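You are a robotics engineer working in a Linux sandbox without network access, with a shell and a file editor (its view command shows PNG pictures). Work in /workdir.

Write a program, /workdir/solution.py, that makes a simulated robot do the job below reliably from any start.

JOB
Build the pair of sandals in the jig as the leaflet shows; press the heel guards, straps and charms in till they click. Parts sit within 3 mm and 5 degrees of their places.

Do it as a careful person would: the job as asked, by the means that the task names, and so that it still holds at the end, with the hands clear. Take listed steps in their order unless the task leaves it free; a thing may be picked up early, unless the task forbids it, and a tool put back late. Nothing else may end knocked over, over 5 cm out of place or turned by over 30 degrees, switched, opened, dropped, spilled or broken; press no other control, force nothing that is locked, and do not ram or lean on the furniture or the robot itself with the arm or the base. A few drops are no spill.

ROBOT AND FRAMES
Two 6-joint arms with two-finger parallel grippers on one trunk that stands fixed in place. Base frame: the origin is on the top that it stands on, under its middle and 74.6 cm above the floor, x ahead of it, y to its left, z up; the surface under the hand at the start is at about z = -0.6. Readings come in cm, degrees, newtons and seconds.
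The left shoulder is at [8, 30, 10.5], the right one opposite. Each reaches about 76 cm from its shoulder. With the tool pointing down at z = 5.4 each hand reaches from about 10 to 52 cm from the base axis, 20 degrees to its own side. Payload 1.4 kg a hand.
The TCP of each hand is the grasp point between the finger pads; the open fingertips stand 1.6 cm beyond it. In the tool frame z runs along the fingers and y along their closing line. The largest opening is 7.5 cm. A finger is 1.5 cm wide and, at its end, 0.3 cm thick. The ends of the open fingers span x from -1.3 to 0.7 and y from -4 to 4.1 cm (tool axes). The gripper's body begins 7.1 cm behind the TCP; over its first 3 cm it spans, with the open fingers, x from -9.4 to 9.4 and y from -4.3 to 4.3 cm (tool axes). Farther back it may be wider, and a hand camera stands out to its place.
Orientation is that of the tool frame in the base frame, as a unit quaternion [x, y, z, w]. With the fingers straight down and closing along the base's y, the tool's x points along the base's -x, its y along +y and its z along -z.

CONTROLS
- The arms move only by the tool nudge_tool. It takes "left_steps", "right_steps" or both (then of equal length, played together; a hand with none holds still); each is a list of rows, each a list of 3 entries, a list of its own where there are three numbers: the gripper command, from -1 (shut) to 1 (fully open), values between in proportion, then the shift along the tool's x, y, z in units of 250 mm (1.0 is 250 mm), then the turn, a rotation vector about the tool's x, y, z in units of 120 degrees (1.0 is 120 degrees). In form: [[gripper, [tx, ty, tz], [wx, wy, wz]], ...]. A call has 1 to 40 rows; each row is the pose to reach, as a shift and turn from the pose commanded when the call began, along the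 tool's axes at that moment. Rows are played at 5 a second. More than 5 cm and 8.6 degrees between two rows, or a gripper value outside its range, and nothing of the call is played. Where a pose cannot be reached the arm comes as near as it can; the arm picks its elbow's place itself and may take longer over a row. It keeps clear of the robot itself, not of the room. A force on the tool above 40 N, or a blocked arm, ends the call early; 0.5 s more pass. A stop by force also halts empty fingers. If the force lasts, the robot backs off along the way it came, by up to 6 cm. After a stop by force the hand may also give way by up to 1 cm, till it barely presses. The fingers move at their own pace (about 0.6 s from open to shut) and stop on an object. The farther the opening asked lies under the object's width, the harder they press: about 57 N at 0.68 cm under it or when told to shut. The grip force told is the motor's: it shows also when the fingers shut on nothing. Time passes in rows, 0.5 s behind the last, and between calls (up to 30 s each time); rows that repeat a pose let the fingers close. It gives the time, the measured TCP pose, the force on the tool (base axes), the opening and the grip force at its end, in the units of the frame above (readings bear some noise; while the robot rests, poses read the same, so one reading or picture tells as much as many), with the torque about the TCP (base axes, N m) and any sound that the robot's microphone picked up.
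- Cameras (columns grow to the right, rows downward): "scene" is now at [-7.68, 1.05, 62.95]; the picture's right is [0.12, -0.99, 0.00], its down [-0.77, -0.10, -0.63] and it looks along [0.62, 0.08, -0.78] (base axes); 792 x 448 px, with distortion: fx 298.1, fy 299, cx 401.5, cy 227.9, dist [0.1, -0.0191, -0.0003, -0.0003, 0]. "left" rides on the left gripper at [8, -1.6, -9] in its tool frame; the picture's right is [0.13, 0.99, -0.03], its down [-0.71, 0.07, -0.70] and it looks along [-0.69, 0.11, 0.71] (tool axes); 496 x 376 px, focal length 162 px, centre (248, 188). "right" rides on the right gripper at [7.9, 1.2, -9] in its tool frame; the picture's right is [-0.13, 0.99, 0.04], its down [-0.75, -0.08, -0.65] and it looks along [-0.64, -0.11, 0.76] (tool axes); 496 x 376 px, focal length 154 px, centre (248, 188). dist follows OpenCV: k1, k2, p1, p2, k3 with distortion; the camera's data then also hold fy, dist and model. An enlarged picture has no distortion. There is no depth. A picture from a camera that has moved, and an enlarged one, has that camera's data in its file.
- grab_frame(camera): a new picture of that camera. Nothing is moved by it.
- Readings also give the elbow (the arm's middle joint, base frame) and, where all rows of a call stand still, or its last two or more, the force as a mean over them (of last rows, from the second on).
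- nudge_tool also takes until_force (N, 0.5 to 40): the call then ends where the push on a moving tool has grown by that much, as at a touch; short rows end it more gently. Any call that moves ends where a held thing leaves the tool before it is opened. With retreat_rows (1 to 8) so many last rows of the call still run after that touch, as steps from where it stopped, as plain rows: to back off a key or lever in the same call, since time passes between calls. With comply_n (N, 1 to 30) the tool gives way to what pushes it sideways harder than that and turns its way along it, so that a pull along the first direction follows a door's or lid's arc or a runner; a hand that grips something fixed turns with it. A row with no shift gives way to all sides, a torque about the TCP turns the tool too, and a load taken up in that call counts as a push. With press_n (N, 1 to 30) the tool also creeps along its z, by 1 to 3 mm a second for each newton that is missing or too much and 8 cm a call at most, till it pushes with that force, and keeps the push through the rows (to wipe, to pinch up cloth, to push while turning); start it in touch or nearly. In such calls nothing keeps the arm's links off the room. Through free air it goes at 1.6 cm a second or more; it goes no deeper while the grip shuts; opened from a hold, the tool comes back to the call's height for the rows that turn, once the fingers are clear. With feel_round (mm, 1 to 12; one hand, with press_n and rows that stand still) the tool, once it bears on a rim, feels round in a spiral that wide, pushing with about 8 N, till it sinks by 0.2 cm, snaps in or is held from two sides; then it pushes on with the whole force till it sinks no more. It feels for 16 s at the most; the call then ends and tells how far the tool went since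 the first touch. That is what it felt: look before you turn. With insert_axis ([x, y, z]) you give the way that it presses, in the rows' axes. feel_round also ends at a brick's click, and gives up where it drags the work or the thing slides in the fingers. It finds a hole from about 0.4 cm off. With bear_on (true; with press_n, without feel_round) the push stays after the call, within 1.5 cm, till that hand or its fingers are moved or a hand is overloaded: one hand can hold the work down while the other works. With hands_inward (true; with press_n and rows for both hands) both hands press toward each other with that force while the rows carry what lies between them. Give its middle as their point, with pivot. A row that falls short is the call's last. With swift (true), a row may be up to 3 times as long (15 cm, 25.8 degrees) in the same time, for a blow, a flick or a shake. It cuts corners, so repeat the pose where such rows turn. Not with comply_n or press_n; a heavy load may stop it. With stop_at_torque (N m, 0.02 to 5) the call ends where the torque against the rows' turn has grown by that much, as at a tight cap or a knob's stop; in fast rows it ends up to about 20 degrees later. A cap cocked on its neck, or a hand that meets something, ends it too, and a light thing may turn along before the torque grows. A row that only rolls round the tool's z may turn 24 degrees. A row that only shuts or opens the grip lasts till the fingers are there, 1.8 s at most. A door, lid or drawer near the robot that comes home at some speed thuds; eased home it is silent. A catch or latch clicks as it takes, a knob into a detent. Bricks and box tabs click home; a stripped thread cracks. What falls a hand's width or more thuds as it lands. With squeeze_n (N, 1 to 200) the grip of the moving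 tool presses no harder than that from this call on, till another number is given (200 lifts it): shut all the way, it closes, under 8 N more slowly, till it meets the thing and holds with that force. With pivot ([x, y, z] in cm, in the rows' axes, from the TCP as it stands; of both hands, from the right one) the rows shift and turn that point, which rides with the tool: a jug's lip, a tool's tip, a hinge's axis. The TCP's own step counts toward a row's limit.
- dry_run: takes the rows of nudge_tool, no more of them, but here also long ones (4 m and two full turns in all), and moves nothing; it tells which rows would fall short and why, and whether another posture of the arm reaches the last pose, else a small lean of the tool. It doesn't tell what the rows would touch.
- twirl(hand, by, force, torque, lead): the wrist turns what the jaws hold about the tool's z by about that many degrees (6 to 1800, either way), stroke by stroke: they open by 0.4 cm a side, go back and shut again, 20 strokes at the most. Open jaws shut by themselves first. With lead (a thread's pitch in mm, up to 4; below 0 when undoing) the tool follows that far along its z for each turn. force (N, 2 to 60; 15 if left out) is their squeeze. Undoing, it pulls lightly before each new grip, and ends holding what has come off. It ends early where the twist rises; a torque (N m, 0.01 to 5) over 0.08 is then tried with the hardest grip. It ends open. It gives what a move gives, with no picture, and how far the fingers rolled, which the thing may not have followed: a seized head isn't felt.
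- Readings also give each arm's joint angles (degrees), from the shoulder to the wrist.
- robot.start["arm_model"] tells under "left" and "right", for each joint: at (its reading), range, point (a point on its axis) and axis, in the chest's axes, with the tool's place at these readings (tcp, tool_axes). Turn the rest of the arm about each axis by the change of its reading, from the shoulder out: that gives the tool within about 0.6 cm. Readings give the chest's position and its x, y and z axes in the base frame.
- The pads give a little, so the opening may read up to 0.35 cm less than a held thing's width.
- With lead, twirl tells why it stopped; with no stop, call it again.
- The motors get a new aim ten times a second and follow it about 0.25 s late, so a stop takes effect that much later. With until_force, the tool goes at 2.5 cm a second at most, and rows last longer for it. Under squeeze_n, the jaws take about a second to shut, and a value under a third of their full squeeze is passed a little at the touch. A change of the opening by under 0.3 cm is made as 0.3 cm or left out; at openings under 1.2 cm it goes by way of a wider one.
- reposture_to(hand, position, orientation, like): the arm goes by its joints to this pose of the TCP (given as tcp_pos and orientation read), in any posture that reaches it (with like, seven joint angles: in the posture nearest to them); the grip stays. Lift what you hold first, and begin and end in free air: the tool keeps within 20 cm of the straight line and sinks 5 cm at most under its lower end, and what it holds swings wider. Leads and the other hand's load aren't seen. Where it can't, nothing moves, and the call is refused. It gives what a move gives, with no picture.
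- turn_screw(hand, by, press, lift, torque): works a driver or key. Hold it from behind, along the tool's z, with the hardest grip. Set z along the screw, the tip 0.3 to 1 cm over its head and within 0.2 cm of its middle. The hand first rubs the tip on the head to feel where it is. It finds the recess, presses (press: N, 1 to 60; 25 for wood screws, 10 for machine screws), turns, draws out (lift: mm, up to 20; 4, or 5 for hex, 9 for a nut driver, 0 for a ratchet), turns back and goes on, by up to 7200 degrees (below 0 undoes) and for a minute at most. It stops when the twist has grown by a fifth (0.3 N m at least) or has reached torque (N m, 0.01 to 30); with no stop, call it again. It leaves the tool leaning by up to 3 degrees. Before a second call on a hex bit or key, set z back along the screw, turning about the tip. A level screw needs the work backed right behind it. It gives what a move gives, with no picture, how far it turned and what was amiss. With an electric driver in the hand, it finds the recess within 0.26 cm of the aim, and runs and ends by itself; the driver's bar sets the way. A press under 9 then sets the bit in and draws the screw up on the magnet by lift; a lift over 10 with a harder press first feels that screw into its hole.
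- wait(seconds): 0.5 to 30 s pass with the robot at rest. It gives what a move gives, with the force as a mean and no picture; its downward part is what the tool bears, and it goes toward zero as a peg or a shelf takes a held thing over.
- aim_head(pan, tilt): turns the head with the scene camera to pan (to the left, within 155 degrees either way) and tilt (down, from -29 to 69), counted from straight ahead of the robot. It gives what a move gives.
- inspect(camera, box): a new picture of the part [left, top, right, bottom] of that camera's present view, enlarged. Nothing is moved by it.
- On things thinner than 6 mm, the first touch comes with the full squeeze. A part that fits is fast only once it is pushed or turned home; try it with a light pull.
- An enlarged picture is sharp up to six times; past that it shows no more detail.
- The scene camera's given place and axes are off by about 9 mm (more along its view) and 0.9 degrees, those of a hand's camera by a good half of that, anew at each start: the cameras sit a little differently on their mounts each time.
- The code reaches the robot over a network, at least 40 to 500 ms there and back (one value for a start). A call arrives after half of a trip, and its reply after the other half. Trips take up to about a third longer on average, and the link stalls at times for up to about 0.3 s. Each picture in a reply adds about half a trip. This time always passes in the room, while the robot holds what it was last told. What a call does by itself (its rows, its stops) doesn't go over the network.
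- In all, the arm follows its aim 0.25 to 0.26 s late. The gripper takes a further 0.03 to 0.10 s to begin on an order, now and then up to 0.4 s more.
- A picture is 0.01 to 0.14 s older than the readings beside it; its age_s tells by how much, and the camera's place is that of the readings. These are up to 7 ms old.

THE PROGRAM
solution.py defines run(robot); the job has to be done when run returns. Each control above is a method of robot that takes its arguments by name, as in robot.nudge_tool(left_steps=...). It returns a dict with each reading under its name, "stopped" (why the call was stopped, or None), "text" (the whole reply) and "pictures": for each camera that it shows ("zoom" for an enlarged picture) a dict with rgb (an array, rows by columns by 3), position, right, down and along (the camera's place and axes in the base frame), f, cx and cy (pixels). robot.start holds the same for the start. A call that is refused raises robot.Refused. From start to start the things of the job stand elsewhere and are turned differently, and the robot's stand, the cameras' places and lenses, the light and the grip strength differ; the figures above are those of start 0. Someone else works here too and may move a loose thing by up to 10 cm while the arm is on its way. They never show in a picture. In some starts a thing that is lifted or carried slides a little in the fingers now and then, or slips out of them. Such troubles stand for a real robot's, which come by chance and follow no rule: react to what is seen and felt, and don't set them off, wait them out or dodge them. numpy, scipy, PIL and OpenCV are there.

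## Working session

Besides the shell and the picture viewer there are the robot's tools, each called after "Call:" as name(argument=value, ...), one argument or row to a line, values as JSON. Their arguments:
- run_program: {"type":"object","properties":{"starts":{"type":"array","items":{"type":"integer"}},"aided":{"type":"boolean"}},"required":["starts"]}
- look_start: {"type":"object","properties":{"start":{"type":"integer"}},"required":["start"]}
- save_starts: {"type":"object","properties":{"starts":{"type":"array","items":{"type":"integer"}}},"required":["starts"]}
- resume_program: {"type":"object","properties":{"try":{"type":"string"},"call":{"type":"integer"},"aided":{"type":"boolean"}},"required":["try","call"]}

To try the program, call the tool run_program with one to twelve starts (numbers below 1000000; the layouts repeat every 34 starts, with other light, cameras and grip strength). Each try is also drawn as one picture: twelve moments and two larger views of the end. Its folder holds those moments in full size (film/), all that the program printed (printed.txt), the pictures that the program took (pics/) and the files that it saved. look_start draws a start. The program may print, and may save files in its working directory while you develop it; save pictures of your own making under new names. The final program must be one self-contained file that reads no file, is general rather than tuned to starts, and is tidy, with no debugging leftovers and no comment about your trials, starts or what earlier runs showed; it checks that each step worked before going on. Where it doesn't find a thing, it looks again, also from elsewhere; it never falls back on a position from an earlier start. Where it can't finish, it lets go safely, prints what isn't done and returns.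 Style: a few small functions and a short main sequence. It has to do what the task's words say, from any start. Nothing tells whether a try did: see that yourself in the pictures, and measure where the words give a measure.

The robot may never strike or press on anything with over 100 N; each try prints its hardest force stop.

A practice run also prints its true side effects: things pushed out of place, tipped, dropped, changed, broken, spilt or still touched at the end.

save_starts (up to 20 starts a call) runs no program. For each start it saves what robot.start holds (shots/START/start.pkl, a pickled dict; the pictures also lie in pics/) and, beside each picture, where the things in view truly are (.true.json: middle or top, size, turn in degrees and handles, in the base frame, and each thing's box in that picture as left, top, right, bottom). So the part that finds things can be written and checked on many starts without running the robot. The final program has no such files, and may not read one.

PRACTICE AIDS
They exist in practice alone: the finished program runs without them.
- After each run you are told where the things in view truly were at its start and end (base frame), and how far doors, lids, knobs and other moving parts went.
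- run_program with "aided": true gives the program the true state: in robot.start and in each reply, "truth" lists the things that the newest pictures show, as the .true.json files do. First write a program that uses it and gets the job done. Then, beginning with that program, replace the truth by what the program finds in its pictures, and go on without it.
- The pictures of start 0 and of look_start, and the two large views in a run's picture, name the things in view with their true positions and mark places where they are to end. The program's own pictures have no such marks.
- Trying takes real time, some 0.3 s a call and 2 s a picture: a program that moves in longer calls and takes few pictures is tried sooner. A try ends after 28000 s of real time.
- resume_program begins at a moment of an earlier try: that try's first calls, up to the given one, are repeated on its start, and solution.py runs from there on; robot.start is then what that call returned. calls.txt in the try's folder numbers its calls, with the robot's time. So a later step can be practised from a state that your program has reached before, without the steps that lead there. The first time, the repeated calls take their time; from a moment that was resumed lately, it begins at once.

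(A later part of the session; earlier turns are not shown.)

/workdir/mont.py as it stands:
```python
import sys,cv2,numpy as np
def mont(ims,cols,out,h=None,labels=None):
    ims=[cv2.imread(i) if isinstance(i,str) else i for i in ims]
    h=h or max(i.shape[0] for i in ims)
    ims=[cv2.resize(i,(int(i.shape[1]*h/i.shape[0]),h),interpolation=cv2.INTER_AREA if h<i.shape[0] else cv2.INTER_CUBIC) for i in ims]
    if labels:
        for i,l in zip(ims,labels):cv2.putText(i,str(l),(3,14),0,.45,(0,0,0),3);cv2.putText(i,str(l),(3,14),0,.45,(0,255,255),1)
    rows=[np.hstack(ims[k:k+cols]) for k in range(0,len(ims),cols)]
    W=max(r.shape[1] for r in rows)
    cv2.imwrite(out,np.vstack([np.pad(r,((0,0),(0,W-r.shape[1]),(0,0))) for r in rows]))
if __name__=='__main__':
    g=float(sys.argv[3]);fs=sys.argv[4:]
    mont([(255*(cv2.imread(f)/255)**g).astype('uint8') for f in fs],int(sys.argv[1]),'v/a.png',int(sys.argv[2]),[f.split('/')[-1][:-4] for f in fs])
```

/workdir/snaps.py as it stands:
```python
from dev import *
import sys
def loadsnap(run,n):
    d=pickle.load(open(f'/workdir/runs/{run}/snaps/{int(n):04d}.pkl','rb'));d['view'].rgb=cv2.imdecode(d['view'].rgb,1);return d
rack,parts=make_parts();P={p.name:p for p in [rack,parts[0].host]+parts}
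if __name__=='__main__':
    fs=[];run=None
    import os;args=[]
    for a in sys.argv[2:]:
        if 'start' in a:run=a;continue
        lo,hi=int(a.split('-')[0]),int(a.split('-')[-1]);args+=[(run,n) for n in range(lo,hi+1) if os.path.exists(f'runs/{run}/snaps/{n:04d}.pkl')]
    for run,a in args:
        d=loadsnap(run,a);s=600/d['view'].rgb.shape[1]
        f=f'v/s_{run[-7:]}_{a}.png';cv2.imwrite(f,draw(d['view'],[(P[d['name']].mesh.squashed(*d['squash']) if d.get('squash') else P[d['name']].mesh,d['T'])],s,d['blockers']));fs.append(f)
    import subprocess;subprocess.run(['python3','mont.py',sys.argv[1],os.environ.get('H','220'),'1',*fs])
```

```bash
cd /workdir && cat src/9_*.py
```

```text
# ------------------------------------------------------------------ looking

def detail_support(mesh, detail, T, view, blockers):
    """How well the view shows the edges that the mask picks out."""
    scale = max(1, .06 * view.focal[0] / norm(T[:3, 3] - view.T[:3, 3]))
    return support(mesh.picked(detail), T, view, blockers, scale)


def right_way_round(strap, mesh, T, view, blockers, trust):
    """A strap's ends differ only by its tabs: the pose, turned round if these match better so by over the trust."""
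    _, y, z = strap.mesh.points.T
    tabs = (z < 1.2) * ((abs(mesh.along[:, 1]) < .5) | (y > 1.7))
    kept, turned = (detail_support(mesh, tabs, way, view, blockers) for way in T @ folds(2))
    return T @ turn('z', 180 * (turned > kept + trust))


def is_empty_pocket(bench, part, T, view, blockers):
    """The jig's pockets look like soles, but have no wells."""
    filled = any(other.kind == 'footbed' and other.host is part and other.carried for other in bench.parts)
    wells = (abs(part.mesh.points - (0, 0, -.8)) < (1.9, 7, .7)).all(1)
    in_doubt = part.kind == 'sole' and not filled and bench.jig.distance_to([T[:3, 3]]) < 0
    return in_doubt and detail_support(part.mesh, wells, T, view, blockers) < -4


def lacks_letter(part, T, view, blockers):
    """Each footbed's underside has the outline of the other one's top, but no letter."""
    letter = (abs(part.mesh.points - (0, -5.2, BED_HEIGHT)) < (.6, 1.2, .1)).all(1)
    return part.kind == 'footbed' and detail_support(part.mesh, letter, T, view, blockers) < -1.2


def refit(bench, arm, thing, spread, guesses=None, axes=np.eye(3), mesh=None):
    """Takes a picture and fits a thing whose pose is nearly known: the pose and the share of edges that match."""
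    guesses, mesh = np.array(guesses or [thing.T]), mesh or thing.mesh
    middles, blockers = move(guesses, mesh.middle), bench.blockers(arm, thing)
    view = arm.view(middles.mean(0), mesh.size + 1.5 + np.ptp(middles[:, 2]))
    per_cm = view.focal[0] / norm(middles[0] - view.T[:3, 3])
    scales = np.geomspace(max(3, per_cm * spread[0] / 3), max(1, per_cm * .035), 4)[[0, 1, 2, 3, 3]]
    fits = [fit(mesh, guess, [view], spread, blockers, scales, axes) for guess in guesses]
    while len(fits) < 8 and max(share for _, share in fits) < .55:
        start = nudged(guesses[0], np.kron(np.eye(2), axes) @ RANDOM.normal(0, spread))
        fits.append(fit(mesh, guesses[0], [view], spread, blockers, scales, axes, start))
    T, share = max(fits, key=lambda found: found[1])
    if len(guesses) == 1:  # a small thing's size tells little of its distance
        sight = unit(move(T, mesh.middle) - view.T[:3, 3])
        off, way = np.array([move(T, mesh.middle) - middles[0], sight]) @ axes / spread[:3]
        T = pose(-sight * (off @ way) / (way @ way + (mesh.size / .3) ** 2)) @ T
        if thing.kind == 'strap' and not thing.placed and share > .55:
            T = right_way_round(thing, mesh, T, view, blockers, .7)
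    log('  refit', thing.name, share, gap(guesses[0], T)); snap(view, thing, T, blockers, None if mesh is thing.mesh or thing.kind == "charm" else (arm.grasp, min(1, (arm.width + .03) / arm.span)))  # DEV
    return T, share


def locate(bench, arm, host):
    """Where this hand's camera sees a thing that should stand still."""
    fits = [refit(bench, arm, host, (.15, .15, .12, .6, .6, 1))]
    if fits[0][1] < .5:
        fits.append(refit(bench, arm, host, (.45, .45, .25, 1, 1, 1.5)))
    T, share = max(fits, key=lambda found: found[1])
    displaced = share > .55 and (abs(gap(host.T, T)) > (.7, .7, .55, 5, 5, 5)).any()
    if host.host and (share < .33 or displaced):
        for part in bench.parts:
            part.placed &= part.kind != 'sole' or part not in (host, host.host)
        raise Trouble('the %s has left its place' % host.name)
    return T if share > .42 else host.T


def nearest_seat(part):
    return part.look_alike(part.seats[0], part.T)


def misfit(part):
    """How far a part is from its seat: sideways, upward at its worst corner, and turned about the vertical."""
    seat, hull = nearest_seat(part), part.mesh.hull
    off = gap(seat @ pose(part.mesh.middle), part.T @ pose(part.mesh.middle))
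    return norm(off[:2]), (move(part.T, hull) - move(seat, hull))[:, 2].max(), abs(off[5]) * (len(part.symmetry) < 20)


def in_its_host(part):
    toppled = part.kind == 'charm' and tilt(part.T) > 35
    return part.host is not None and part.host.placed and misfit(part)[0] < 1.5 and misfit(part)[1] > -1 and not toppled


def find_in_seat(bench, arm, part):
    """Looks whether a part stands in its seat, at whatever depth."""
    seen = locate(bench, arm, part.host) @ inv(part.host.T)
    guesses = [lift(height) @ seen @ nearest_seat(part) for height in np.arange(0, part.entry + .4, .25)]
    T, share = refit(bench, arm, part, (.15, .15, .2, 5, 5, 6), guesses)
    found = share > .5 and move(T, part.mesh.middle)[2] > move(guesses[0], part.mesh.middle)[2] - .45
    if found:
        log('  yaw', 'seated', part.name, share, 'target', gap(np.eye(4), seen)[5], 'supposed', 0., 'seen', gap(nearest_seat(part), T)[5], part.clicked) if part.kind == 'charm' else 0  # DEV
        part.T, part.seen_closely = inv(seen) @ T, True
    return found


def possible_poses(part, slanting):
    """Sets of poses that a part may have at its supposed place, at rest or leaning, each with how unlikely it is."""
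    if part.outlines:
        turns = turn('z', heading(part.T @ part.facing) + np.array([-4, -2, 0, 2, 4, 176, 178, 180, 182, 184]))
        tips = list(itertools.product((-8, 0, 8), (-20, 0, 20), [0])) if slanting else [(0, 0, 0)]
        slants = pose(R=spin(np.array(tips, float)))
        return [(pose(part.middle) @ (turns[:, None] @ slants).reshape(-1, 4, 4) @ pose(-part.mesh.middle), 0)]
    if slanting:
        turns = Rotation.from_quat(RANDOM.normal(size=(4 * (40 + 160 // len(part.symmetry)), 4))).as_matrix()
        return [(poses, 0) for poses in np.split(pose(part.middle) @ pose(R=turns) @ pose(-part.mesh.middle), 4)]
    toppled = part.kind == 'charm' and part.confirmed and tilt(part.T) > 35  # it will not get back on its peg
    others = [(part.poses_at(part.middle, 12, [rest]),
               .1 * np.exp(-steadiness(part.mesh, rest) / 4) + .15 * (toppled and rest[2] < -.99))
              for rest in part.rests]
    return [(part.T[None], 0), *others]


def half_hidden(bench, arm, part, T, view):
    """Fits a small part on the table again, without the edges that other things hide: the score and the pose."""
    lying = copy.copy(part)
    lying.T = lowered(part.mesh, T, view.T[:3, 3], 0 * bench.ground)
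    return best_pose(part, lying.T[None], view, .1, (.2, .2, .1, 3, 3, 8), 1, bench.blockers(arm, lying))[:2]


def recognise(bench, arm, part):
    """Searches a close picture for a part that may lie any way round near its supposed place."""
    doubtful = part.kind == 'charm' or part.kind == 'sole' and not part.confirmed
    if not doubtful and in_its_host(part) and find_in_seat(bench, arm, part):
        return True
    reach, enough = 1.2 if part.outlines else 2, .49 if 'cloud' in part.name else .56
    view, fingers = arm.view(part.middle, part.mesh.size + 2 * reach), move(arm.tool, finger_triangles(arm.width))
    may_be_overturned = part.kind == 'footbed' and part.carried
    twins = [other for other in (bench.parts if may_be_overturned else bench.loose())
             if other.kind == part.kind and part.outlines] or [part]
    heights, options = bench.heights(part), []
    for slanting in (False, True):
        spread = (1, 1, .3, 1, 1, 10) if part.outlines and not slanting else (1, 1, 1, 8, 8, 15)
        for one, (poses, doubt) in itertools.product(twins, possible_poses(part, slanting)):
            score, T, share = best_pose(one, poses, view, reach, spread, 2 + 3 // len(part.rests), fingers)
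            if may_be_overturned and lacks_letter(one, T, view, fingers):
                score, one, T = score * (one is not part), part, T @ FACE_DOWN
            score *= one in (part, *bench.loose()) and not is_empty_pocket(bench, one, T, view, fingers)
            adrift = abs(hover(one, T, heights)) * (not in_its_host(part))
            worth = score - doubt - .08 * slanting - np.interp(adrift, (.25, .9), (0, .15))
            options.append((worth, max(score, min(share - .08, score + .15)) - .05 * slanting, T, one))
        _, score, T, found = max(options, key=lambda option: option[0])
        log(' recognise', part.name, '->', found.name, score, gap(part.T, T), 'tilt', tilt(T), 'low', move(T, part.mesh.hull)[:, 2].min(), 'SLANT' * slanting); snap(view, found, T)  # DEV
        if not .2 < score < enough + .1 * (part.carried and bench.jig.distance_to(part.outline) < 0):
            break
    if .3 < score < enough and part.mesh.size < 5 and bench.jig.distance_to([move(T, part.mesh.middle)]) > 0:
        (score, T), enough = half_hidden(bench, arm, part, T, view), .5
        log(' half_hidden', part.name, score, gap(part.T, T)); snap(view, found, T)  # DEV
    if score > enough:
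        if part.kind == 'strap':
            T = min(T @ folds(2), key=lambda way: norm(gap(way, part.T)))
            T = right_way_round(part, part.mesh, T, view, fingers, .15 * part.confirmed)
        T, part.T = found.look_alike(T, part.T), found.T
        bench.confirm(found, T)
    return score > enough and found is part


def examine(bench, part):
    """Looks at a part, and at what lies close to it, with a hand's camera."""
    if part.T is None:
        bench.find(part)
    for _ in range(3):
        for _, sight, q, arm in bench.viewpoints(part.middle, part.mesh.size, part.sights[-2:])[:1]:
            part.sights.append(sight)
            with contextlib.suppress(Trouble):
                bench.go(arm, q, WIDEST)
                if recognise(bench, arm, part):
                    return [recognise(bench, arm, other)
                            for other in bench.neighbours(part, 3) if not other.seen_closely]
    part.lose()
    raise Trouble('the %s is not where it was seen' % part.name)


# ------------------------------------------------------------------ taking and placing

def held_shape(arm):
    """The held part as it looks: a charm's flanks sink into the pads, the other parts are squashed."""
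    mesh = arm.load.mesh
    if arm.load.kind != 'charm':
        return mesh.squashed(arm.grasp, min(1, (arm.width + .03) / arm.span))
    across = move(inv(arm.grasp), mesh.points)[:, 1]
    return mesh.picked((across > across.min() + .15) & (across < across.max() - .15))


def check_hold(bench, arm):
    """Measures how the part sits in the hand, where it may have turned or slid."""
    part = arm.load
    part.T = arm.tool @ inv(arm.grasp)
    mesh = held_shape(arm)
    T, share = refit(bench, arm, part, (.15, .06, .15, 2, 4, 4), None, arm.tool[:3, :3], mesh)
    if share < .6:
        pinch = arm.tool @ lift(TIP - .5)
        swung = pinch @ turn('y', np.arange(-30, 31, 15)) @ inv(pinch) @ part.T
        guesses = [T @ turn('z', angle) for T in swung
                   for angle in (range(-45, 46, 15) if part.kind == 'charm' else [0])]
        wider = refit(bench, arm, part, (.4, .1, .4, 6, 10, 10), guesses, arm.tool[:3, :3], mesh)
        T, share = wider if wider[1] > share + (.18 if part.kind == 'charm' else .06) else (T, share)
    if share < .46 or arm.width < .4 * arm.span:
        raise Trouble('the %s does not sit in the hand as it should' % part.name)
    supposed, part.T, arm.grasp = part.T, T, inv(T) @ arm.tool
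    if norm(gap(supposed, T)) > 120:
        raise Trouble('the %s is the wrong way round in the hand' % part.name)


def feel_beside(bench, arm, part, T):
    """Touches the surface beside a part, if the fingers get there from the pose: how much higher it is than thought."""
    room, level = bench.room(part), move(part.T, part.mesh.hull)[:, 2].min()
    points = move(T, np.vstack([finger_points(arm.width), BODY]))
    lowest = points[points[:, 2].argmin()]
    flat = room.headroom(room.wide, points) > lowest[2] - level - .05
    flat &= Room.chart.lookup(room.fine, lowest) > level - .1
    return arm.touch_down(T, level) - level if flat and lowest[2] < level + 1.2 else np.inf


def approach(bench, arm, part, T, opening):
    """Brings the hand over the pose and looks at the part once more: its pose and the share of edges that match."""
    above = lift(HANDLING[part.kind].rise) @ T
    bench.go(arm, arm.joints(above), opening)
    arm.glide(above, 4)
    return refit(bench, arm, part, (.25, .25, .15, 2, 2, 5))


def still_there(bench, arm, part):
    """After a doubtful look: the part's pose, if it lies about as it did."""
    supposed = part.T
    if recognise(bench, arm, part) and (abs(gap(supposed, part.T)) < (1, 1, .5, 12, 12, 12)).all():
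        return part.T
    part.seen_closely = False
    raise Trouble('the %s has moved' % part.name)


def close_in(bench, part, plan):
    """Brings the open fingers round the part, feeling for the height of a small one. Returns the part's pose."""
    arm = plan.arm
    T, share = approach(bench, arm, part, part.T @ plan.grasp, plan.opening)
    # If the part is hidden from here, or has kept lying in the hand's shadow, the last good look has to do
    blind = len(part.failed_holds) > 2 or bench.room(part).cover((arm.tool @ arm.mount)[:3, 3], part.middle) > 1
    if share < .58 or norm(gap(part.T, T)) > 120:
        T = part.T if blind and share < .58 else still_there(bench, arm, part)
    arm.glide(lift(HANDLING[part.kind].rise - .6) @ T @ plan.grasp, 3)
    higher = feel_beside(bench, arm, part, T @ plan.grasp) if part.mesh.size < 5 and not in_its_host(part) else np.inf
    log('  felt', higher, 'BLIND' * int(blind))  # DEV
    if abs(higher) < .55:
        T = lift(part.middle[2] + higher - move(T, part.mesh.middle)[2]) @ T
        seen, share = refit(bench, arm, part, (.3, .3, .04, 2, 2, 5), [T])
        if share > .48:
            T = seen
        elif not blind:
            part.seen_closely = False
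            raise Trouble('the %s has moved' % part.name)
    if arm.settle(T @ plan.grasp, .1 if part.kind == 'charm' else .13) > .5:
        arm.rise(2)
        part.seen_closely = False
        raise Trouble('the fingers do not get down to the %s' % part.name)
    return T


def seize(bench, part, plan):
    """Closes the fingers on a part. Returns the tool's pose."""
    arm, handling = plan.arm, HANDLING[part.kind]
    part.failed_holds.append((arm.side, plan.grasp))
    part.T = T = close_in(bench, part, plan)
    tool = arm.tool
    if part.kind == 'guard':  # held tighter, it springs from the fingers or is too narrow for its slot
        arm.grip(plan.width + .25)
        arm.grip(plan.width - (.14 if plan.place.is_seat else .45 if in_its_host(part) else .3))
    else:
        if part.kind == 'charm' and not plan.place.is_seat:  # an awkward hold, shut at once, could flick it away
            arm.grip(0, 4)
        arm.pinch(handling.squeeze)
< truncated lines 271-366 >
...      lean, possible = best_lean(bench, arm, target)
        if tried and not possible:
            break
        arm.glide(tipped_back(part, target, -.3, .6, lean) @ arm.grasp, 6)
        check_hold(bench, arm)
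        target = locate(bench, arm, host) @ seat
        aim = lift((0, .2, -.2)[part.misses % 3]) @ target
        foot = part.mesh.hull[move(target, part.mesh.hull)[:, 2] < move(target, part.mesh.middle)[2]]
        arm.settle(tipped_back(part, aim, -.3, .3, lean) @ arm.grasp, .09, move(inv(arm.grasp), foot))
        for stage in (aim, .15, .08, lean), (target, .13, -.45, lean), (target, .03, -.6, 0):
            arm.glide(tipped_back(part, *stage) @ arm.grasp, 6, .3)
        check_hold(bench, arm)
        depth = part.entry - (move(part.T, foot) - move(target, foot))[:, 2].max()
        log('  depth', depth, gap(target, part.T))  # DEV
        if depth > .2 and norm(gap(target, part.T)[3:]) < 12:
            return target
        part.misses += 1
        arm.rise(1)
    raise Trouble('the %s does not go into the %s' % (part.name, host.name))


def tip_over(bench, arm, T):
    """Leans a flat part that stands on end well back, letting it turn in the pinch. Returns where it will lie."""
    foot = pose(min(move(T, arm.load.mesh.hull), key=lambda point: point[2]))
    tipped = foot @ pose(R=spin(np.outer((.14, .28, .42, .56, .7, 1), angles(righted(-T[:3, 2]))))) @ inv(foot)
    pinch = move(T @ arm.grasp, (0, 0, TIP - .5))
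    path = pose(move(tipped[:-1], pinch) - pinch) @ T
    costs = workable(arm, path, present_hold(arm), np.zeros((len(path), 1)), bench.room(), 1)[:, 0]
    for step in path[np.isfinite(costs.cumsum())]:
        arm.glide(step @ arm.grasp, 0, .5)
    log('  tip_over', costs, arm.width, arm.reply[arm.side + '_contact_force'])  # DEV
    return tipped[-1] @ T


def put(bench, plan):
    """Carries the held part to its place, as squarely as the hand can hold it there, and lets go of it."""
    arm, part, (host, T, *_) = plan.arm, plan.arm.load, plan.place
    handling, leans = HANDLING[part.kind], np.arange(-12., 13, 2)
    poses = leaning(T, arm.grasp[:3, 1], leans)
    costs = workable(arm, lift(plan.place.short + .15) @ poses, present_hold(arm), abs(leans)[:, None], bench.room(),
                     handling.rise - .5)[:, 0]
    lean = leans[np.minimum(costs, 99 + abs(leans)).argmin()] * (len(part.rests) > 1)
    log(' put', part.name, host and host.name, costs.min(), 'lean', lean, 'grasp off', gap(np.eye(4), inv(plan.grasp) @ arm.grasp))  # DEV
    entry = 0 if host is None else part.entry
    target = leaning(T, arm.grasp[:3, 1], lean)
    bench.go(arm, arm.joints(lift(min(handling.rise, entry + 1.5)) @ target @ arm.grasp))
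    if host is None:
        with contextlib.suppress(Trouble):
            check_hold(bench, arm)
        arm.glide(lift(-.1 - move(target, part.mesh.hull)[:, 2].min()) @ target @ arm.grasp, 8, .4)
        if part.kind == 'footbed' and 45 < tilt(T) < 90:
            T = tip_over(bench, arm, T)
    else:
        seat = inv(host.T) @ target
        if part.kind == 'guard':
            target = hook_in(bench, arm, host, seat)
        else:
            target = enter(bench, arm, host, seat, plan.place.is_seat)
        goal = lift(max(0, handling.short - .2)) @ target @ arm.grasp
        if part.kind == 'footbed':  # there is no room for the fingers to open beside it, below the sole's rim
            below_rim = target[2, 3] + part.entry - move(goal, finger_points(arm.width))[:, 2].min()
            goal = lift(max(0, below_rim + .13)) @ goal
        arm.glide(goal, 7 if part.kind == 'footbed' else 3, .3)
        if plan.place.is_seat and not handling.short:
            force = handling.force if tilt(goal) > 155 and part.kind == 'charm' else 6
            press(arm, goal, move(target, (*part.mesh.middle[:2], 0)), force)
    narrow = host is not None and part.kind == 'cushion'  # opened wider, the fingers wedge in the sole's recess
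    let_go(arm, arm.span + .3 if narrow else max(plan.opening, arm.width + .6), handling.rise)
    part.T = T
    return arm


def press_on_top(bench, part):
    """Presses a part home with the fingertips, which first work it toward its seat."""
    y, opening, ways = {'guard': (-1.45, 3.5, [0]), 'strap': (.6, 0, [0, 90])}.get(part.kind, (0, 0, [0, 90]))
    top = move(part.T, (0, y, 0))
    top[2] = move(part.T, part.mesh.hull)[:, 2].max() - .5 * (part.kind == 'sole')
    grasps = make_grasps([((0, 0, 0), way, opening, way / 90) for way in ways], np.arange(-35., 36, 5),
                         [(.07, 0, 0)], (0,))
    grasps = grasps._replace(cost=grasps.cost + 30 * (1 + grasps.pose[:, 2, 2]))
    above, room = lift(.6) @ pose([top]), bench.room()
    costs = [workable(arm, above, grasps, grasps.cost[None] + (arm is not bench.active), room, 1)[0]
             for arm in bench.arms]
    if not np.isfinite(costs).any():
        raise Trouble('no hand gets at the %s' % part.name)
    which, k = np.unravel_index(np.argmin(costs), np.shape(costs))
    tips = move(grasps.pose[k], finger_points(opening))
    arm, T = bench.arms[which], pose(top - tips[tips[:, 2] < tips[:, 2].min() + .06].mean(0)) @ grasps.pose[k]
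    bench.go(arm, arm.joints(lift(1.5) @ T), opening)
    arm.handled = part
    arm.settle(lift(.4) @ T, .12)
    arm.glide(lift(-.1) @ T, 2, .2)
    T = pose((*gap(part.T, nearest_seat(part))[:2], -.1)) @ T
    if HANDLING[part.kind].force < 10:
        arm.stir(lift(-.2) @ T, top, .2, 2)
    press(arm, T, top, HANDLING[part.kind].force)
    arm.rise(2)


def press_in_hand(bench, part):
    """Takes hold of a charm that stands loose in its hole, sets it straight and presses it home."""
    seat, handling = nearest_seat(part), HANDLING[part.kind]
    for plan in moves(bench.arms, part, [Place(part.host, seat, is_seat=True)], bench.room(part))[:1]:
        seize(bench, part, plan)
        check_hold(bench, plan.arm)
        goal = pose(gap(seat, part.T)[:3]) @ seat @ plan.arm.grasp
        plan.arm.glide(goal, 6, .3)
        plan.arm.stir(goal, part.middle, .22, 0)
        press(plan.arm, goal, part.middle, handling.force)
        let_go(plan.arm, plan.opening, handling.rise)


# ------------------------------------------------------------------ the job

def carry(bench, part, plan):
    log(' direct' if plan.place.is_seat else ' aside', part.name, plan.arm.side, plan.cost, plan.place.host and plan.place.host.kind, plan.place.T[:2, 3], 'tilt', tilt(part.T), tilt(plan.place.T), 'tool', 180 - tilt(part.T @ plan.grasp), 180 - tilt(plan.place.T @ plan.grasp), 'pad', move(inv(plan.grasp), part.mesh.centre_of_mass)[::2], 'w', plan.width, plan.opening)  # DEV
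    take(bench, part, plan)
    arm, part.failed_holds = put(bench, plan), []
    arm.least_gap = arm.other.least_gap = LEAST_GAP
    if plan.place.is_seat and find_in_seat(bench, arm, part) or part.clicked:
        make_fast(bench, part)


def slide(bench, part):
    """Slides a part a little way with the shut fingers, if that can be done."""
    if not part.seen_closely:
        examine(bench, part)
    plan = best_slide(bench, part)
    if plan:
        arm, T, step, gain = plan
        log(' shove', part.name, arm.side, part.middle, step, 180 - tilt(T), 'side', T[2, 1], 'axis', abs(unit(step) @ part.T[:3, 2]))  # DEV
        start, share = approach(bench, arm, part, T, 0)
        start = start if share > .58 else part.T
        T = pose((move(start, part.mesh.middle) - part.middle) * (1, 1, 0)) @ T
        level = move(T, SHUT_TIPS)[:, 2].min() - .35
        arm.settle(T, .2)
        higher = arm.touch_down(T, level) - level
        if higher > .75:
            arm.rise(2)
            part.seen_closely = False
            raise Trouble('the fingers do not get down beside the %s' % part.name)
        T = lift(np.clip(higher, -.3, .3) - .2) @ T
        log('  slide felt', move(arm.tool, finger_points(0))[:, 2].min() - level, 'tip', move(arm.tool, SHUT_TIPS)[:, 2].min() - level)  # DEV
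        arm.glide(T, 2)
        arm.glide(pose(step) @ T, 2, .3)
        arm.glide(pose(step - .5 * unit(step) + (0, 0, .2)) @ T, 2)
        arm.rise(HANDLING[part.kind].rise + 1)
        arm.grip(next((width for width in (WIDEST, 5, 2.5) if self_gap(arm, arm.q, width) > 1), 0))
        part.seen_closely, part.failed_holds = False, []
        for share in (1, .2, .6):  # it may have slipped past the fingers on the way
            part.T = pose(share * gain) @ start
            if recognise(bench, arm, part):
                break
        return True


def lay_down(bench, part, holds=None):
    """Carries a part to a free place elsewhere on the table, if that can be done."""
    if not part.seen_closely:
        examine(bench, part)
    room = bench.room(part)
    places = [place for place in table_places(part, bench.arms, room) if norm(place.T[:3, 3] - part.middle) > 10]
    for plan in moves(bench.arms, part, places, room, holds)[:1]:
        carry(bench, part, plan)
        examine(bench, part)
        return True


def fetch(bench, part):
    """Lays a part down by a makeshift hold, unless it has kept slipping from the fingers where it lies."""
    return len(part.failed_holds) < 3 and any(lay_down(bench, part, holds) for holds in makeshift_grasps(part))


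def set_aside(bench, part):
    """Moves a part to where there is more room; if no hand gets at it, a neighbour goes first."""
    near, further = ([other for other in bench.neighbours(part, reach) if part.made_way.count(other) < 2]
                     for reach in (2, 13))
    for way, parts in [(lay_down, [part, *near]), (fetch, [part]), (slide, [part]),
                       (lay_down, further), (fetch, further), (slide, further)]:
        for one in parts:
            if way(bench, (bench.lying_on(one) or [one])[0]):
                return part.made_way.append(one)
    part.failed_holds, part.made_way, part.seen_closely = [], [], False
    for arm in bench.arms:
        arm.least_gap = max(arm.least_gap - .3, -1.3)
    raise Trouble('no hand gets at the %s' % part.name)


def near_seat(part):
    """Whether a part lies so well in its seat that pressing will bring it home."""
    aside, high, turned = misfit(part)
    limit = part.entry + {'guard': -.1, 'strap': -.1, 'charm': -.2}.get(part.kind, .4)
    jammed = part.presses > (5 if part.kind == 'guard' else 2) and (high > .28 or HANDLING[part.kind].force > 10)
    upside_down = part.turned_over and tilt(part.T) > 90
    return aside < .5 and -.6 < high < limit and turned < 12 and not jammed and not upside_down


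def turn_over(part):
    """A heel guard's ends look alike, but only one of them clicks: notes that it stands on the wrong one."""
    log(' turn_over')  # DEV
    part.T = part.look_alike(part.T, part.T @ part.symmetry[int(tilt(part.T) < 90)])
    part.turned_over, part.presses = True, 0


def make_fast(bench, part):
    """Presses on a part that lies in its seat, till it is home."""
    for pressed in range(3):
        aside, high, turned = misfit(part)
        log(' misfit', part.name, aside, high, turned, 'clicked', part.clicked)  # DEV
        if part.clicked or (HANDLING[part.kind].force < 10 and aside < .25 and high < .28 and turned < 4.5):
            part.T, part.placed = nearest_seat(part), True
            return
        if not near_seat(part):
            break
        if part.kind == 'guard' and (pressed and high < .5 or part.presses > 4):
            return turn_over(part)
        part.presses += 1
        (press_in_hand if part.kind == 'charm' else press_on_top)(bench, part)
        examine(bench, part)
    raise Trouble('the %s is not in its seat' % part.name)


def advance(bench, part):
    """Takes the next step that brings the part to its seat."""
    examine(bench, part)
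    if part.clicked or near_seat(part):
        return make_fast(bench, part)
    for other in bench.in_the_way(part):
        return set_aside(bench, other)
    plan = next_move(bench, part)
    return carry(bench, part, plan) if plan else set_aside(bench, part)


def free_hand(bench, arm):
    """Lays down what a hand still holds, on a free place if it can, or notes that it is lost."""
    part, room = arm.load, bench.room()
    part.T = arm.tool @ inv(arm.grasp)
    if arm.width < .1 or arm.reply[arm.side + '_gripper_force'] < .25:
        arm.load = None
        return part.lose()
    if part.clicked:
        return let_go(arm, arm.width + .8, 2.5)
    for plan in moves([arm], part, table_places(part, [arm], room), room)[:2]:
        with contextlib.suppress(Trouble):
            return put(bench, plan) if arm.load else None
    points = np.vstack([move(inv(arm.grasp), part.mesh.points), BODY, finger_points(arm.width)])
    with contextlib.suppress(Trouble):
        arm.glide(lift(-max(room.headroom(room.fine, move(arm.tool, points)), 0)) @ arm.tool, 3)
    let_go(arm, arm.width + .8, 2.5)


def next_step(bench, parts):
    """What to do next, and to which part. All must be accounted for, since a stray one may lie in another's way."""
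    for part in parts:
        if part.T is None or part.kind == 'charm' and not part.confirmed:
            return examine, part
    part = next(part for part in parts if not part.placed)
    for other in [] if in_its_host(part) else bench.in_the_way(part):
        return set_aside, other
    return advance, part


def attempt(bench, step, part):
    """Takes a step, and tidies up after a mishap. Returns what went wrong, if anything did."""
    try:
        step(bench, part)
    except MISHAPS as trouble:
        log('TROUBLE', part.name, trouble if isinstance(trouble, Trouble) else 'CRASH ' + __import__('traceback').format_exc())  # DEV
        held = bench.active.load
        if held:
            with contextlib.suppress(*MISHAPS):
                free_hand(bench, bench.active)
                examine(bench, held)
        return trouble


def build(bench):
    """Fits all parts. Gives up when one of them has taken many tries while the work has got no further."""
    tries, trouble, furthest = Counter(), None, 0
    while not all(part.placed for part in bench.parts):
        step, part = next_step(bench, bench.parts)
        furthest = max(furthest, sum(other.placed for other in bench.parts))
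        tries[part, furthest] += 1 + 2 * (part.T is None)
        if tries[part, furthest] > 45:
            raise Trouble(trouble or 'the %s does not go into its place' % part.name)
        trouble = attempt(bench, step, part)


def run(robot):
    bench = None
    try:
        bench = Bench(robot)
        bench.prepare()
        build(bench)
    except (robot.Refused, *MISHAPS) as why:
        left = ', '.join(part.name for part in bench.parts if not part.placed) if bench else 'all parts'
        print('Stopped: %s. Not fitted: %s.' % (why, left))
    if bench:
        with contextlib.suppress(robot.Refused, *MISHAPS):
            for arm in bench.arms:
                if arm.load:
                    free_hand(bench, arm)
        bench.raise_arms()
```

```bash
cd /workdir && sed -n 268,368p src/9_*.py; ls runs/071_start603 | head -30; sed -n 214,240p runs/071_start603/calls.txt | cut -c1-200
```

```text
        if part.kind == 'charm' and not plan.place.is_seat:  # an awkward hold, shut at once, could flick it away
            arm.grip(0, 4)
        arm.pinch(handling.squeeze)
    log(' gripped', part.name, 'width', arm.width, 'of', plan.width, 'force', arm.reply[arm.side + '_gripper_force'], gap(tool, arm.tool))  # DEV
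    arm.load, arm.handled, arm.grasp, arm.span = part, part, inv(T) @ tool, plan.width
    part.seen_closely, part.carried, part.sights = False, True, []
    arm.grasp = arm.grasp @ pose((0, (inv(arm.grasp) @ plan.grasp)[1, 3], 0))
    widest = 1.7 if plan.width == PEG_WIDTH else plan.width  # to fetch a charm, its head does as well as its peg
    if not (.5 if part.kind == 'strap' else .8) * plan.width - .35 < arm.width < widest + .3:
        let_go(arm, plan.opening, handling.rise)
        raise Trouble('the fingers missed the %s' % part.name)
    return tool


def take(bench, part, plan):
    start, part.presses = seize(bench, part, plan), 0
    plan.arm.glide(lift(HANDLING[part.kind].rise) @ start, 2)
    if in_its_host(part) and part.host is not bench.jig:
        leave_behind(bench, plan.arm, part.host, start)
    check_hold(bench, plan.arm)


def leave_behind(bench, arm, host, start):
    """Makes sure that a part has come out of its host; if the host has come along, puts both back."""
    try:
        locate(bench, arm, host)
    except Trouble:
        arm.glide(start, 4, .3)
        let_go(arm, arm.span + 1, 3)
        raise


def let_go(arm, opening, rise):
    """Opens the fingers and rises. Fingers that wedge in a recess are eased out, or they would lift the sandal."""
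    if arm.load:
        arm.load.T = arm.tool @ inv(arm.grasp)
    arm.load = None
    arm.grip(opening)
    for _ in range(4):
        if arm.width < arm.opening - .35:
            log('  wedged', arm.width, arm.opening)  # DEV
            arm.grip(arm.width - .3)
            arm.rise(.35)
            arm.grip(opening)
    arm.rise(rise)


def press(arm, T, point, force):
    """Presses down harder and harder till the part clicks, and eases off without pulling at it."""
    part, reached = arm.handled, 0
    with contextlib.suppress(Trouble):  # the jolt of a click may stop the arm
        for level in np.linspace(0, force, int(force // 7) + 2)[1:]:
            if not part.clicked and gap(T, arm.tool)[2] > -1 - reached / 20:
                arm.push(T, point, np.r_[np.linspace(reached, level, 4)[1:], level, level])
                reached = level
                log('  push', level, arm.reply[arm.side + '_contact_force'], gap(T, arm.tool))  # DEV
        easing = np.r_[np.linspace(reached, 0, int(reached // 4) + 2)[1:], 0, 0]
        arm.push(arm.tool if part.clicked else T, point, easing)


def enter(bench, arm, host, seat, for_good):
    """Lowers the held part into the opening of its host, stirring if it catches. Returns the seat's pose."""
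    part, target = arm.load, host.T @ seat
    force, enough = 3 if for_good else 1.2, .35 if for_good and part.kind == 'charm' else .25
    for _ in range(4):
        arm.glide(lift(part.entry + .55) @ target @ arm.grasp, 6)
        check_hold(bench, arm)
        target = locate(bench, arm, host) @ seat
        rim = lift(part.entry) @ target @ arm.grasp
        corners = move(inv(arm.grasp), part.mesh.hull[move(target, part.mesh.hull)[:, 2].argsort()[:40]])
        deepest = move(rim, finger_points(arm.width))[:, 2].min() - move(rim, corners)[:, 2].min()
        arm.settle(lift(.25) @ rim, .09, corners)
        arm.glide(lift(-.5) @ rim, 6, .2)
        for reach in (.12, .22, 0):
            depth = (move(rim, corners) - move(arm.tool, corners))[:, 2].mean()
            log('  depth', depth, deepest, gap(rim, arm.tool))  # DEV
            if part.clicked or depth > enough or depth > deepest - .15 and not (reach and part.kind == 'charm'):
                return target
            if reach:
                arm.stir(lift(-depth) @ rim, move(rim, corners).mean(0), reach,
                         32 * reach / part.mesh.size * (part.kind != 'charm'), force)
    raise Trouble('the %s does not go into the %s' % (part.name, host.name))


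def best_lean(bench, arm, seat):
    """How far the hand can tip the held heel guard back over its slot, and whether it can hold it there at all."""
    leans = np.array([14., 10, 7, 3, 0])
    costs = workable(arm, tipped_back(arm.load, seat, 0, 0, leans), present_hold(arm), -leans[:, None],
                     bench.room(), .6)[:, 0]
    return leans[np.minimum(costs, 99 + leans).argmin()], np.isfinite(costs).any()


def hook_in(bench, arm, host, seat):
    """Sets a heel guard's back behind the footbed and rights it, so that it finds its slot. Returns the seat's pose."""
    part, target = arm.load, host.T @ seat
    for other in bench.parts:  # the footbed may shift meanwhile, and will be checked again
        other.placed &= other.kind != 'footbed' or other.host is not host
    for tried in range(3):
        lean, possible = best_lean(bench, arm, target)
        if tried and not possible:
            break
calls.txt
ck0125.pkl
ck0141.pkl
ck0145.pkl
ck0157.pkl
ck0182.pkl
ck0207.pkl
ck1282.pkl
film
film.png
log.txt
pics
plan0026.pkl
plan0026.png
plan0105.pkl
plan0105.png
plan0266.pkl
plan0266.png
plan0289.pkl
plan0289.png
plan0423.pkl
plan0423.png
plan0446.pkl
plan0446.png
plan0572.pkl
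plan0572.png
plan0595.pkl
plan0595.png
plan0723.pkl
plan0723.png
214 460.3 s nudge_tool
215 462.8 s nudge_tool
216 464.8 s nudge_tool
217 464.9 s inspect
218 468.4 s nudge_tool
219 470.5 s nudge_tool
220 471.7 s nudge_tool
221 473.7 s nudge_tool
222 473.8 s inspect
223 479.4 s nudge_tool
224 484.9 s nudge_tool
225 486.3 s nudge_tool
226 486.4 s inspect
227 490.3 s nudge_tool
228 491.7 s nudge_tool
229 494.0 s nudge_tool
230 496.9 s nudge_tool
231 497.0 s inspect
232 502.0 s nudge_tool
233 507.1 s nudge_tool
234 507.2 s inspect
235 511.1 s nudge_tool
236 511.2 s inspect
237 515.2 s nudge_tool
238 515.3 s inspect
239 518.1 s nudge_tool
240 518.2 s inspect
```

```bash
cd /workdir && H=200 python3 snaps.py 5 071_start603 207-300
```

```text
(no output)
```

View /workdir/v/a.png

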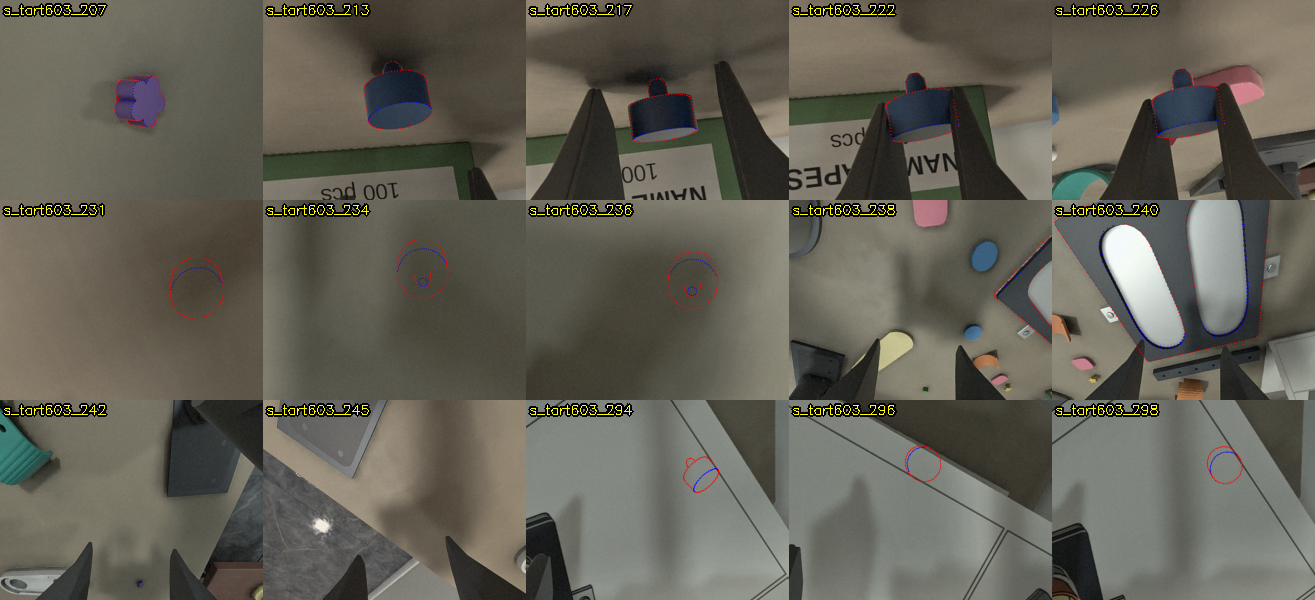

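```bash
cd /workdir && ls runs/071_start603/film; ls runs/071_start603 | grep -v "^ck\|^plan\|^s_\|^snap" | head; head -c 1500 runs/071_start603/log.txt
```

```text
00_0s.png
01_81s.png
02_178s.png
03_364s.png
04_651s.png
05_840s.png
06_1096s.png
07_1385s.png
08_1745s.png
09_1928s.png
10_2183s.png
11_2399s.png
calls.txt
film
film.png
log.txt
pics
printed.txt
solution.py
26 10s overview 0.84 [ 0.42 -0.69  1.22 -0.27  0.06 -0.25] [132.5 136.5 128. ]
26 10s options rack [[0.86, 0.37]]
26 10s options left sole [[0.98, 1.0, 0.29, 0.34], [1.09, 0.93, 0.26, 0.27, 0.27, 0.34]]
26 10s options left footbed [[0.69, 0.88, 0.31], [0.77, 0.8]]
26 10s options orange strap [[0.86, 0.77, 0.25]]
26 10s options teal strap [[1.0]]
26 10s options orange heel guard [[0.86]]
26 10s options teal heel guard [[0.88]]
26 10s options left square cushion [[0.96, 0.91, 0.9, 0.88], [0.96, 0.91, 0.9, 0.88]]
26 10s options left round cushion [[1.03, 1.01, 0.98, 1.01, 1.02, 1.03, 0.96], [1.03, 1.01, 0.98, 1.01, 1.02, 1.03, 0.96]]
26 10s options blue ball charm [[0.91, 0.9, 0.82, 0.29]]
26 10s options green diamond charm [[0.4]]
26 10s options purple flower charm [[0.53, 0.53]]
26 10s options red heart charm [[0.64]]
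26 10s options white cloud charm [[0.75]]
26 10s options yellow star charm [[0.79]]
30 30s jig left 0.77 [-0.18  0.53 -0.6   0.82  1.89 -2.17]
32 35s jig left 0.85 [ 0.07 -0.58  0.61  0.23 -0.42  1.4 ]
35 42s jig left 0.87 [-0.2  -0.04  0.12  0.35  0.11 -0.2 ]
37 47s jig left 0.66 [-0.24 -0.11  0.35 -0.18  0.22  0.07]
40 54s jig left 0.62 [-0.39  0.2   0.05  0.01  0.08 -0.26]
42 58s jig left 0.8 [ 0.02 -0.04 -0.02 -0.17  0.11 -0.15]
44 62s jig left 0.86 [ 0.05  0.11 -0.02 -0.33 -0.29 -0.05]
47 70s jig left 0.91 [-0.02 -0.12 -0.01 -0.1  -0.29 -0.05]
49 76s jig left 0.89 [ 0.05  0.07  0.08 -0.58 -0.15 -0.17]
52 82s jig left 0.75 [-0.12 -0.01  0.05  0.1  -0.24  0.08
```

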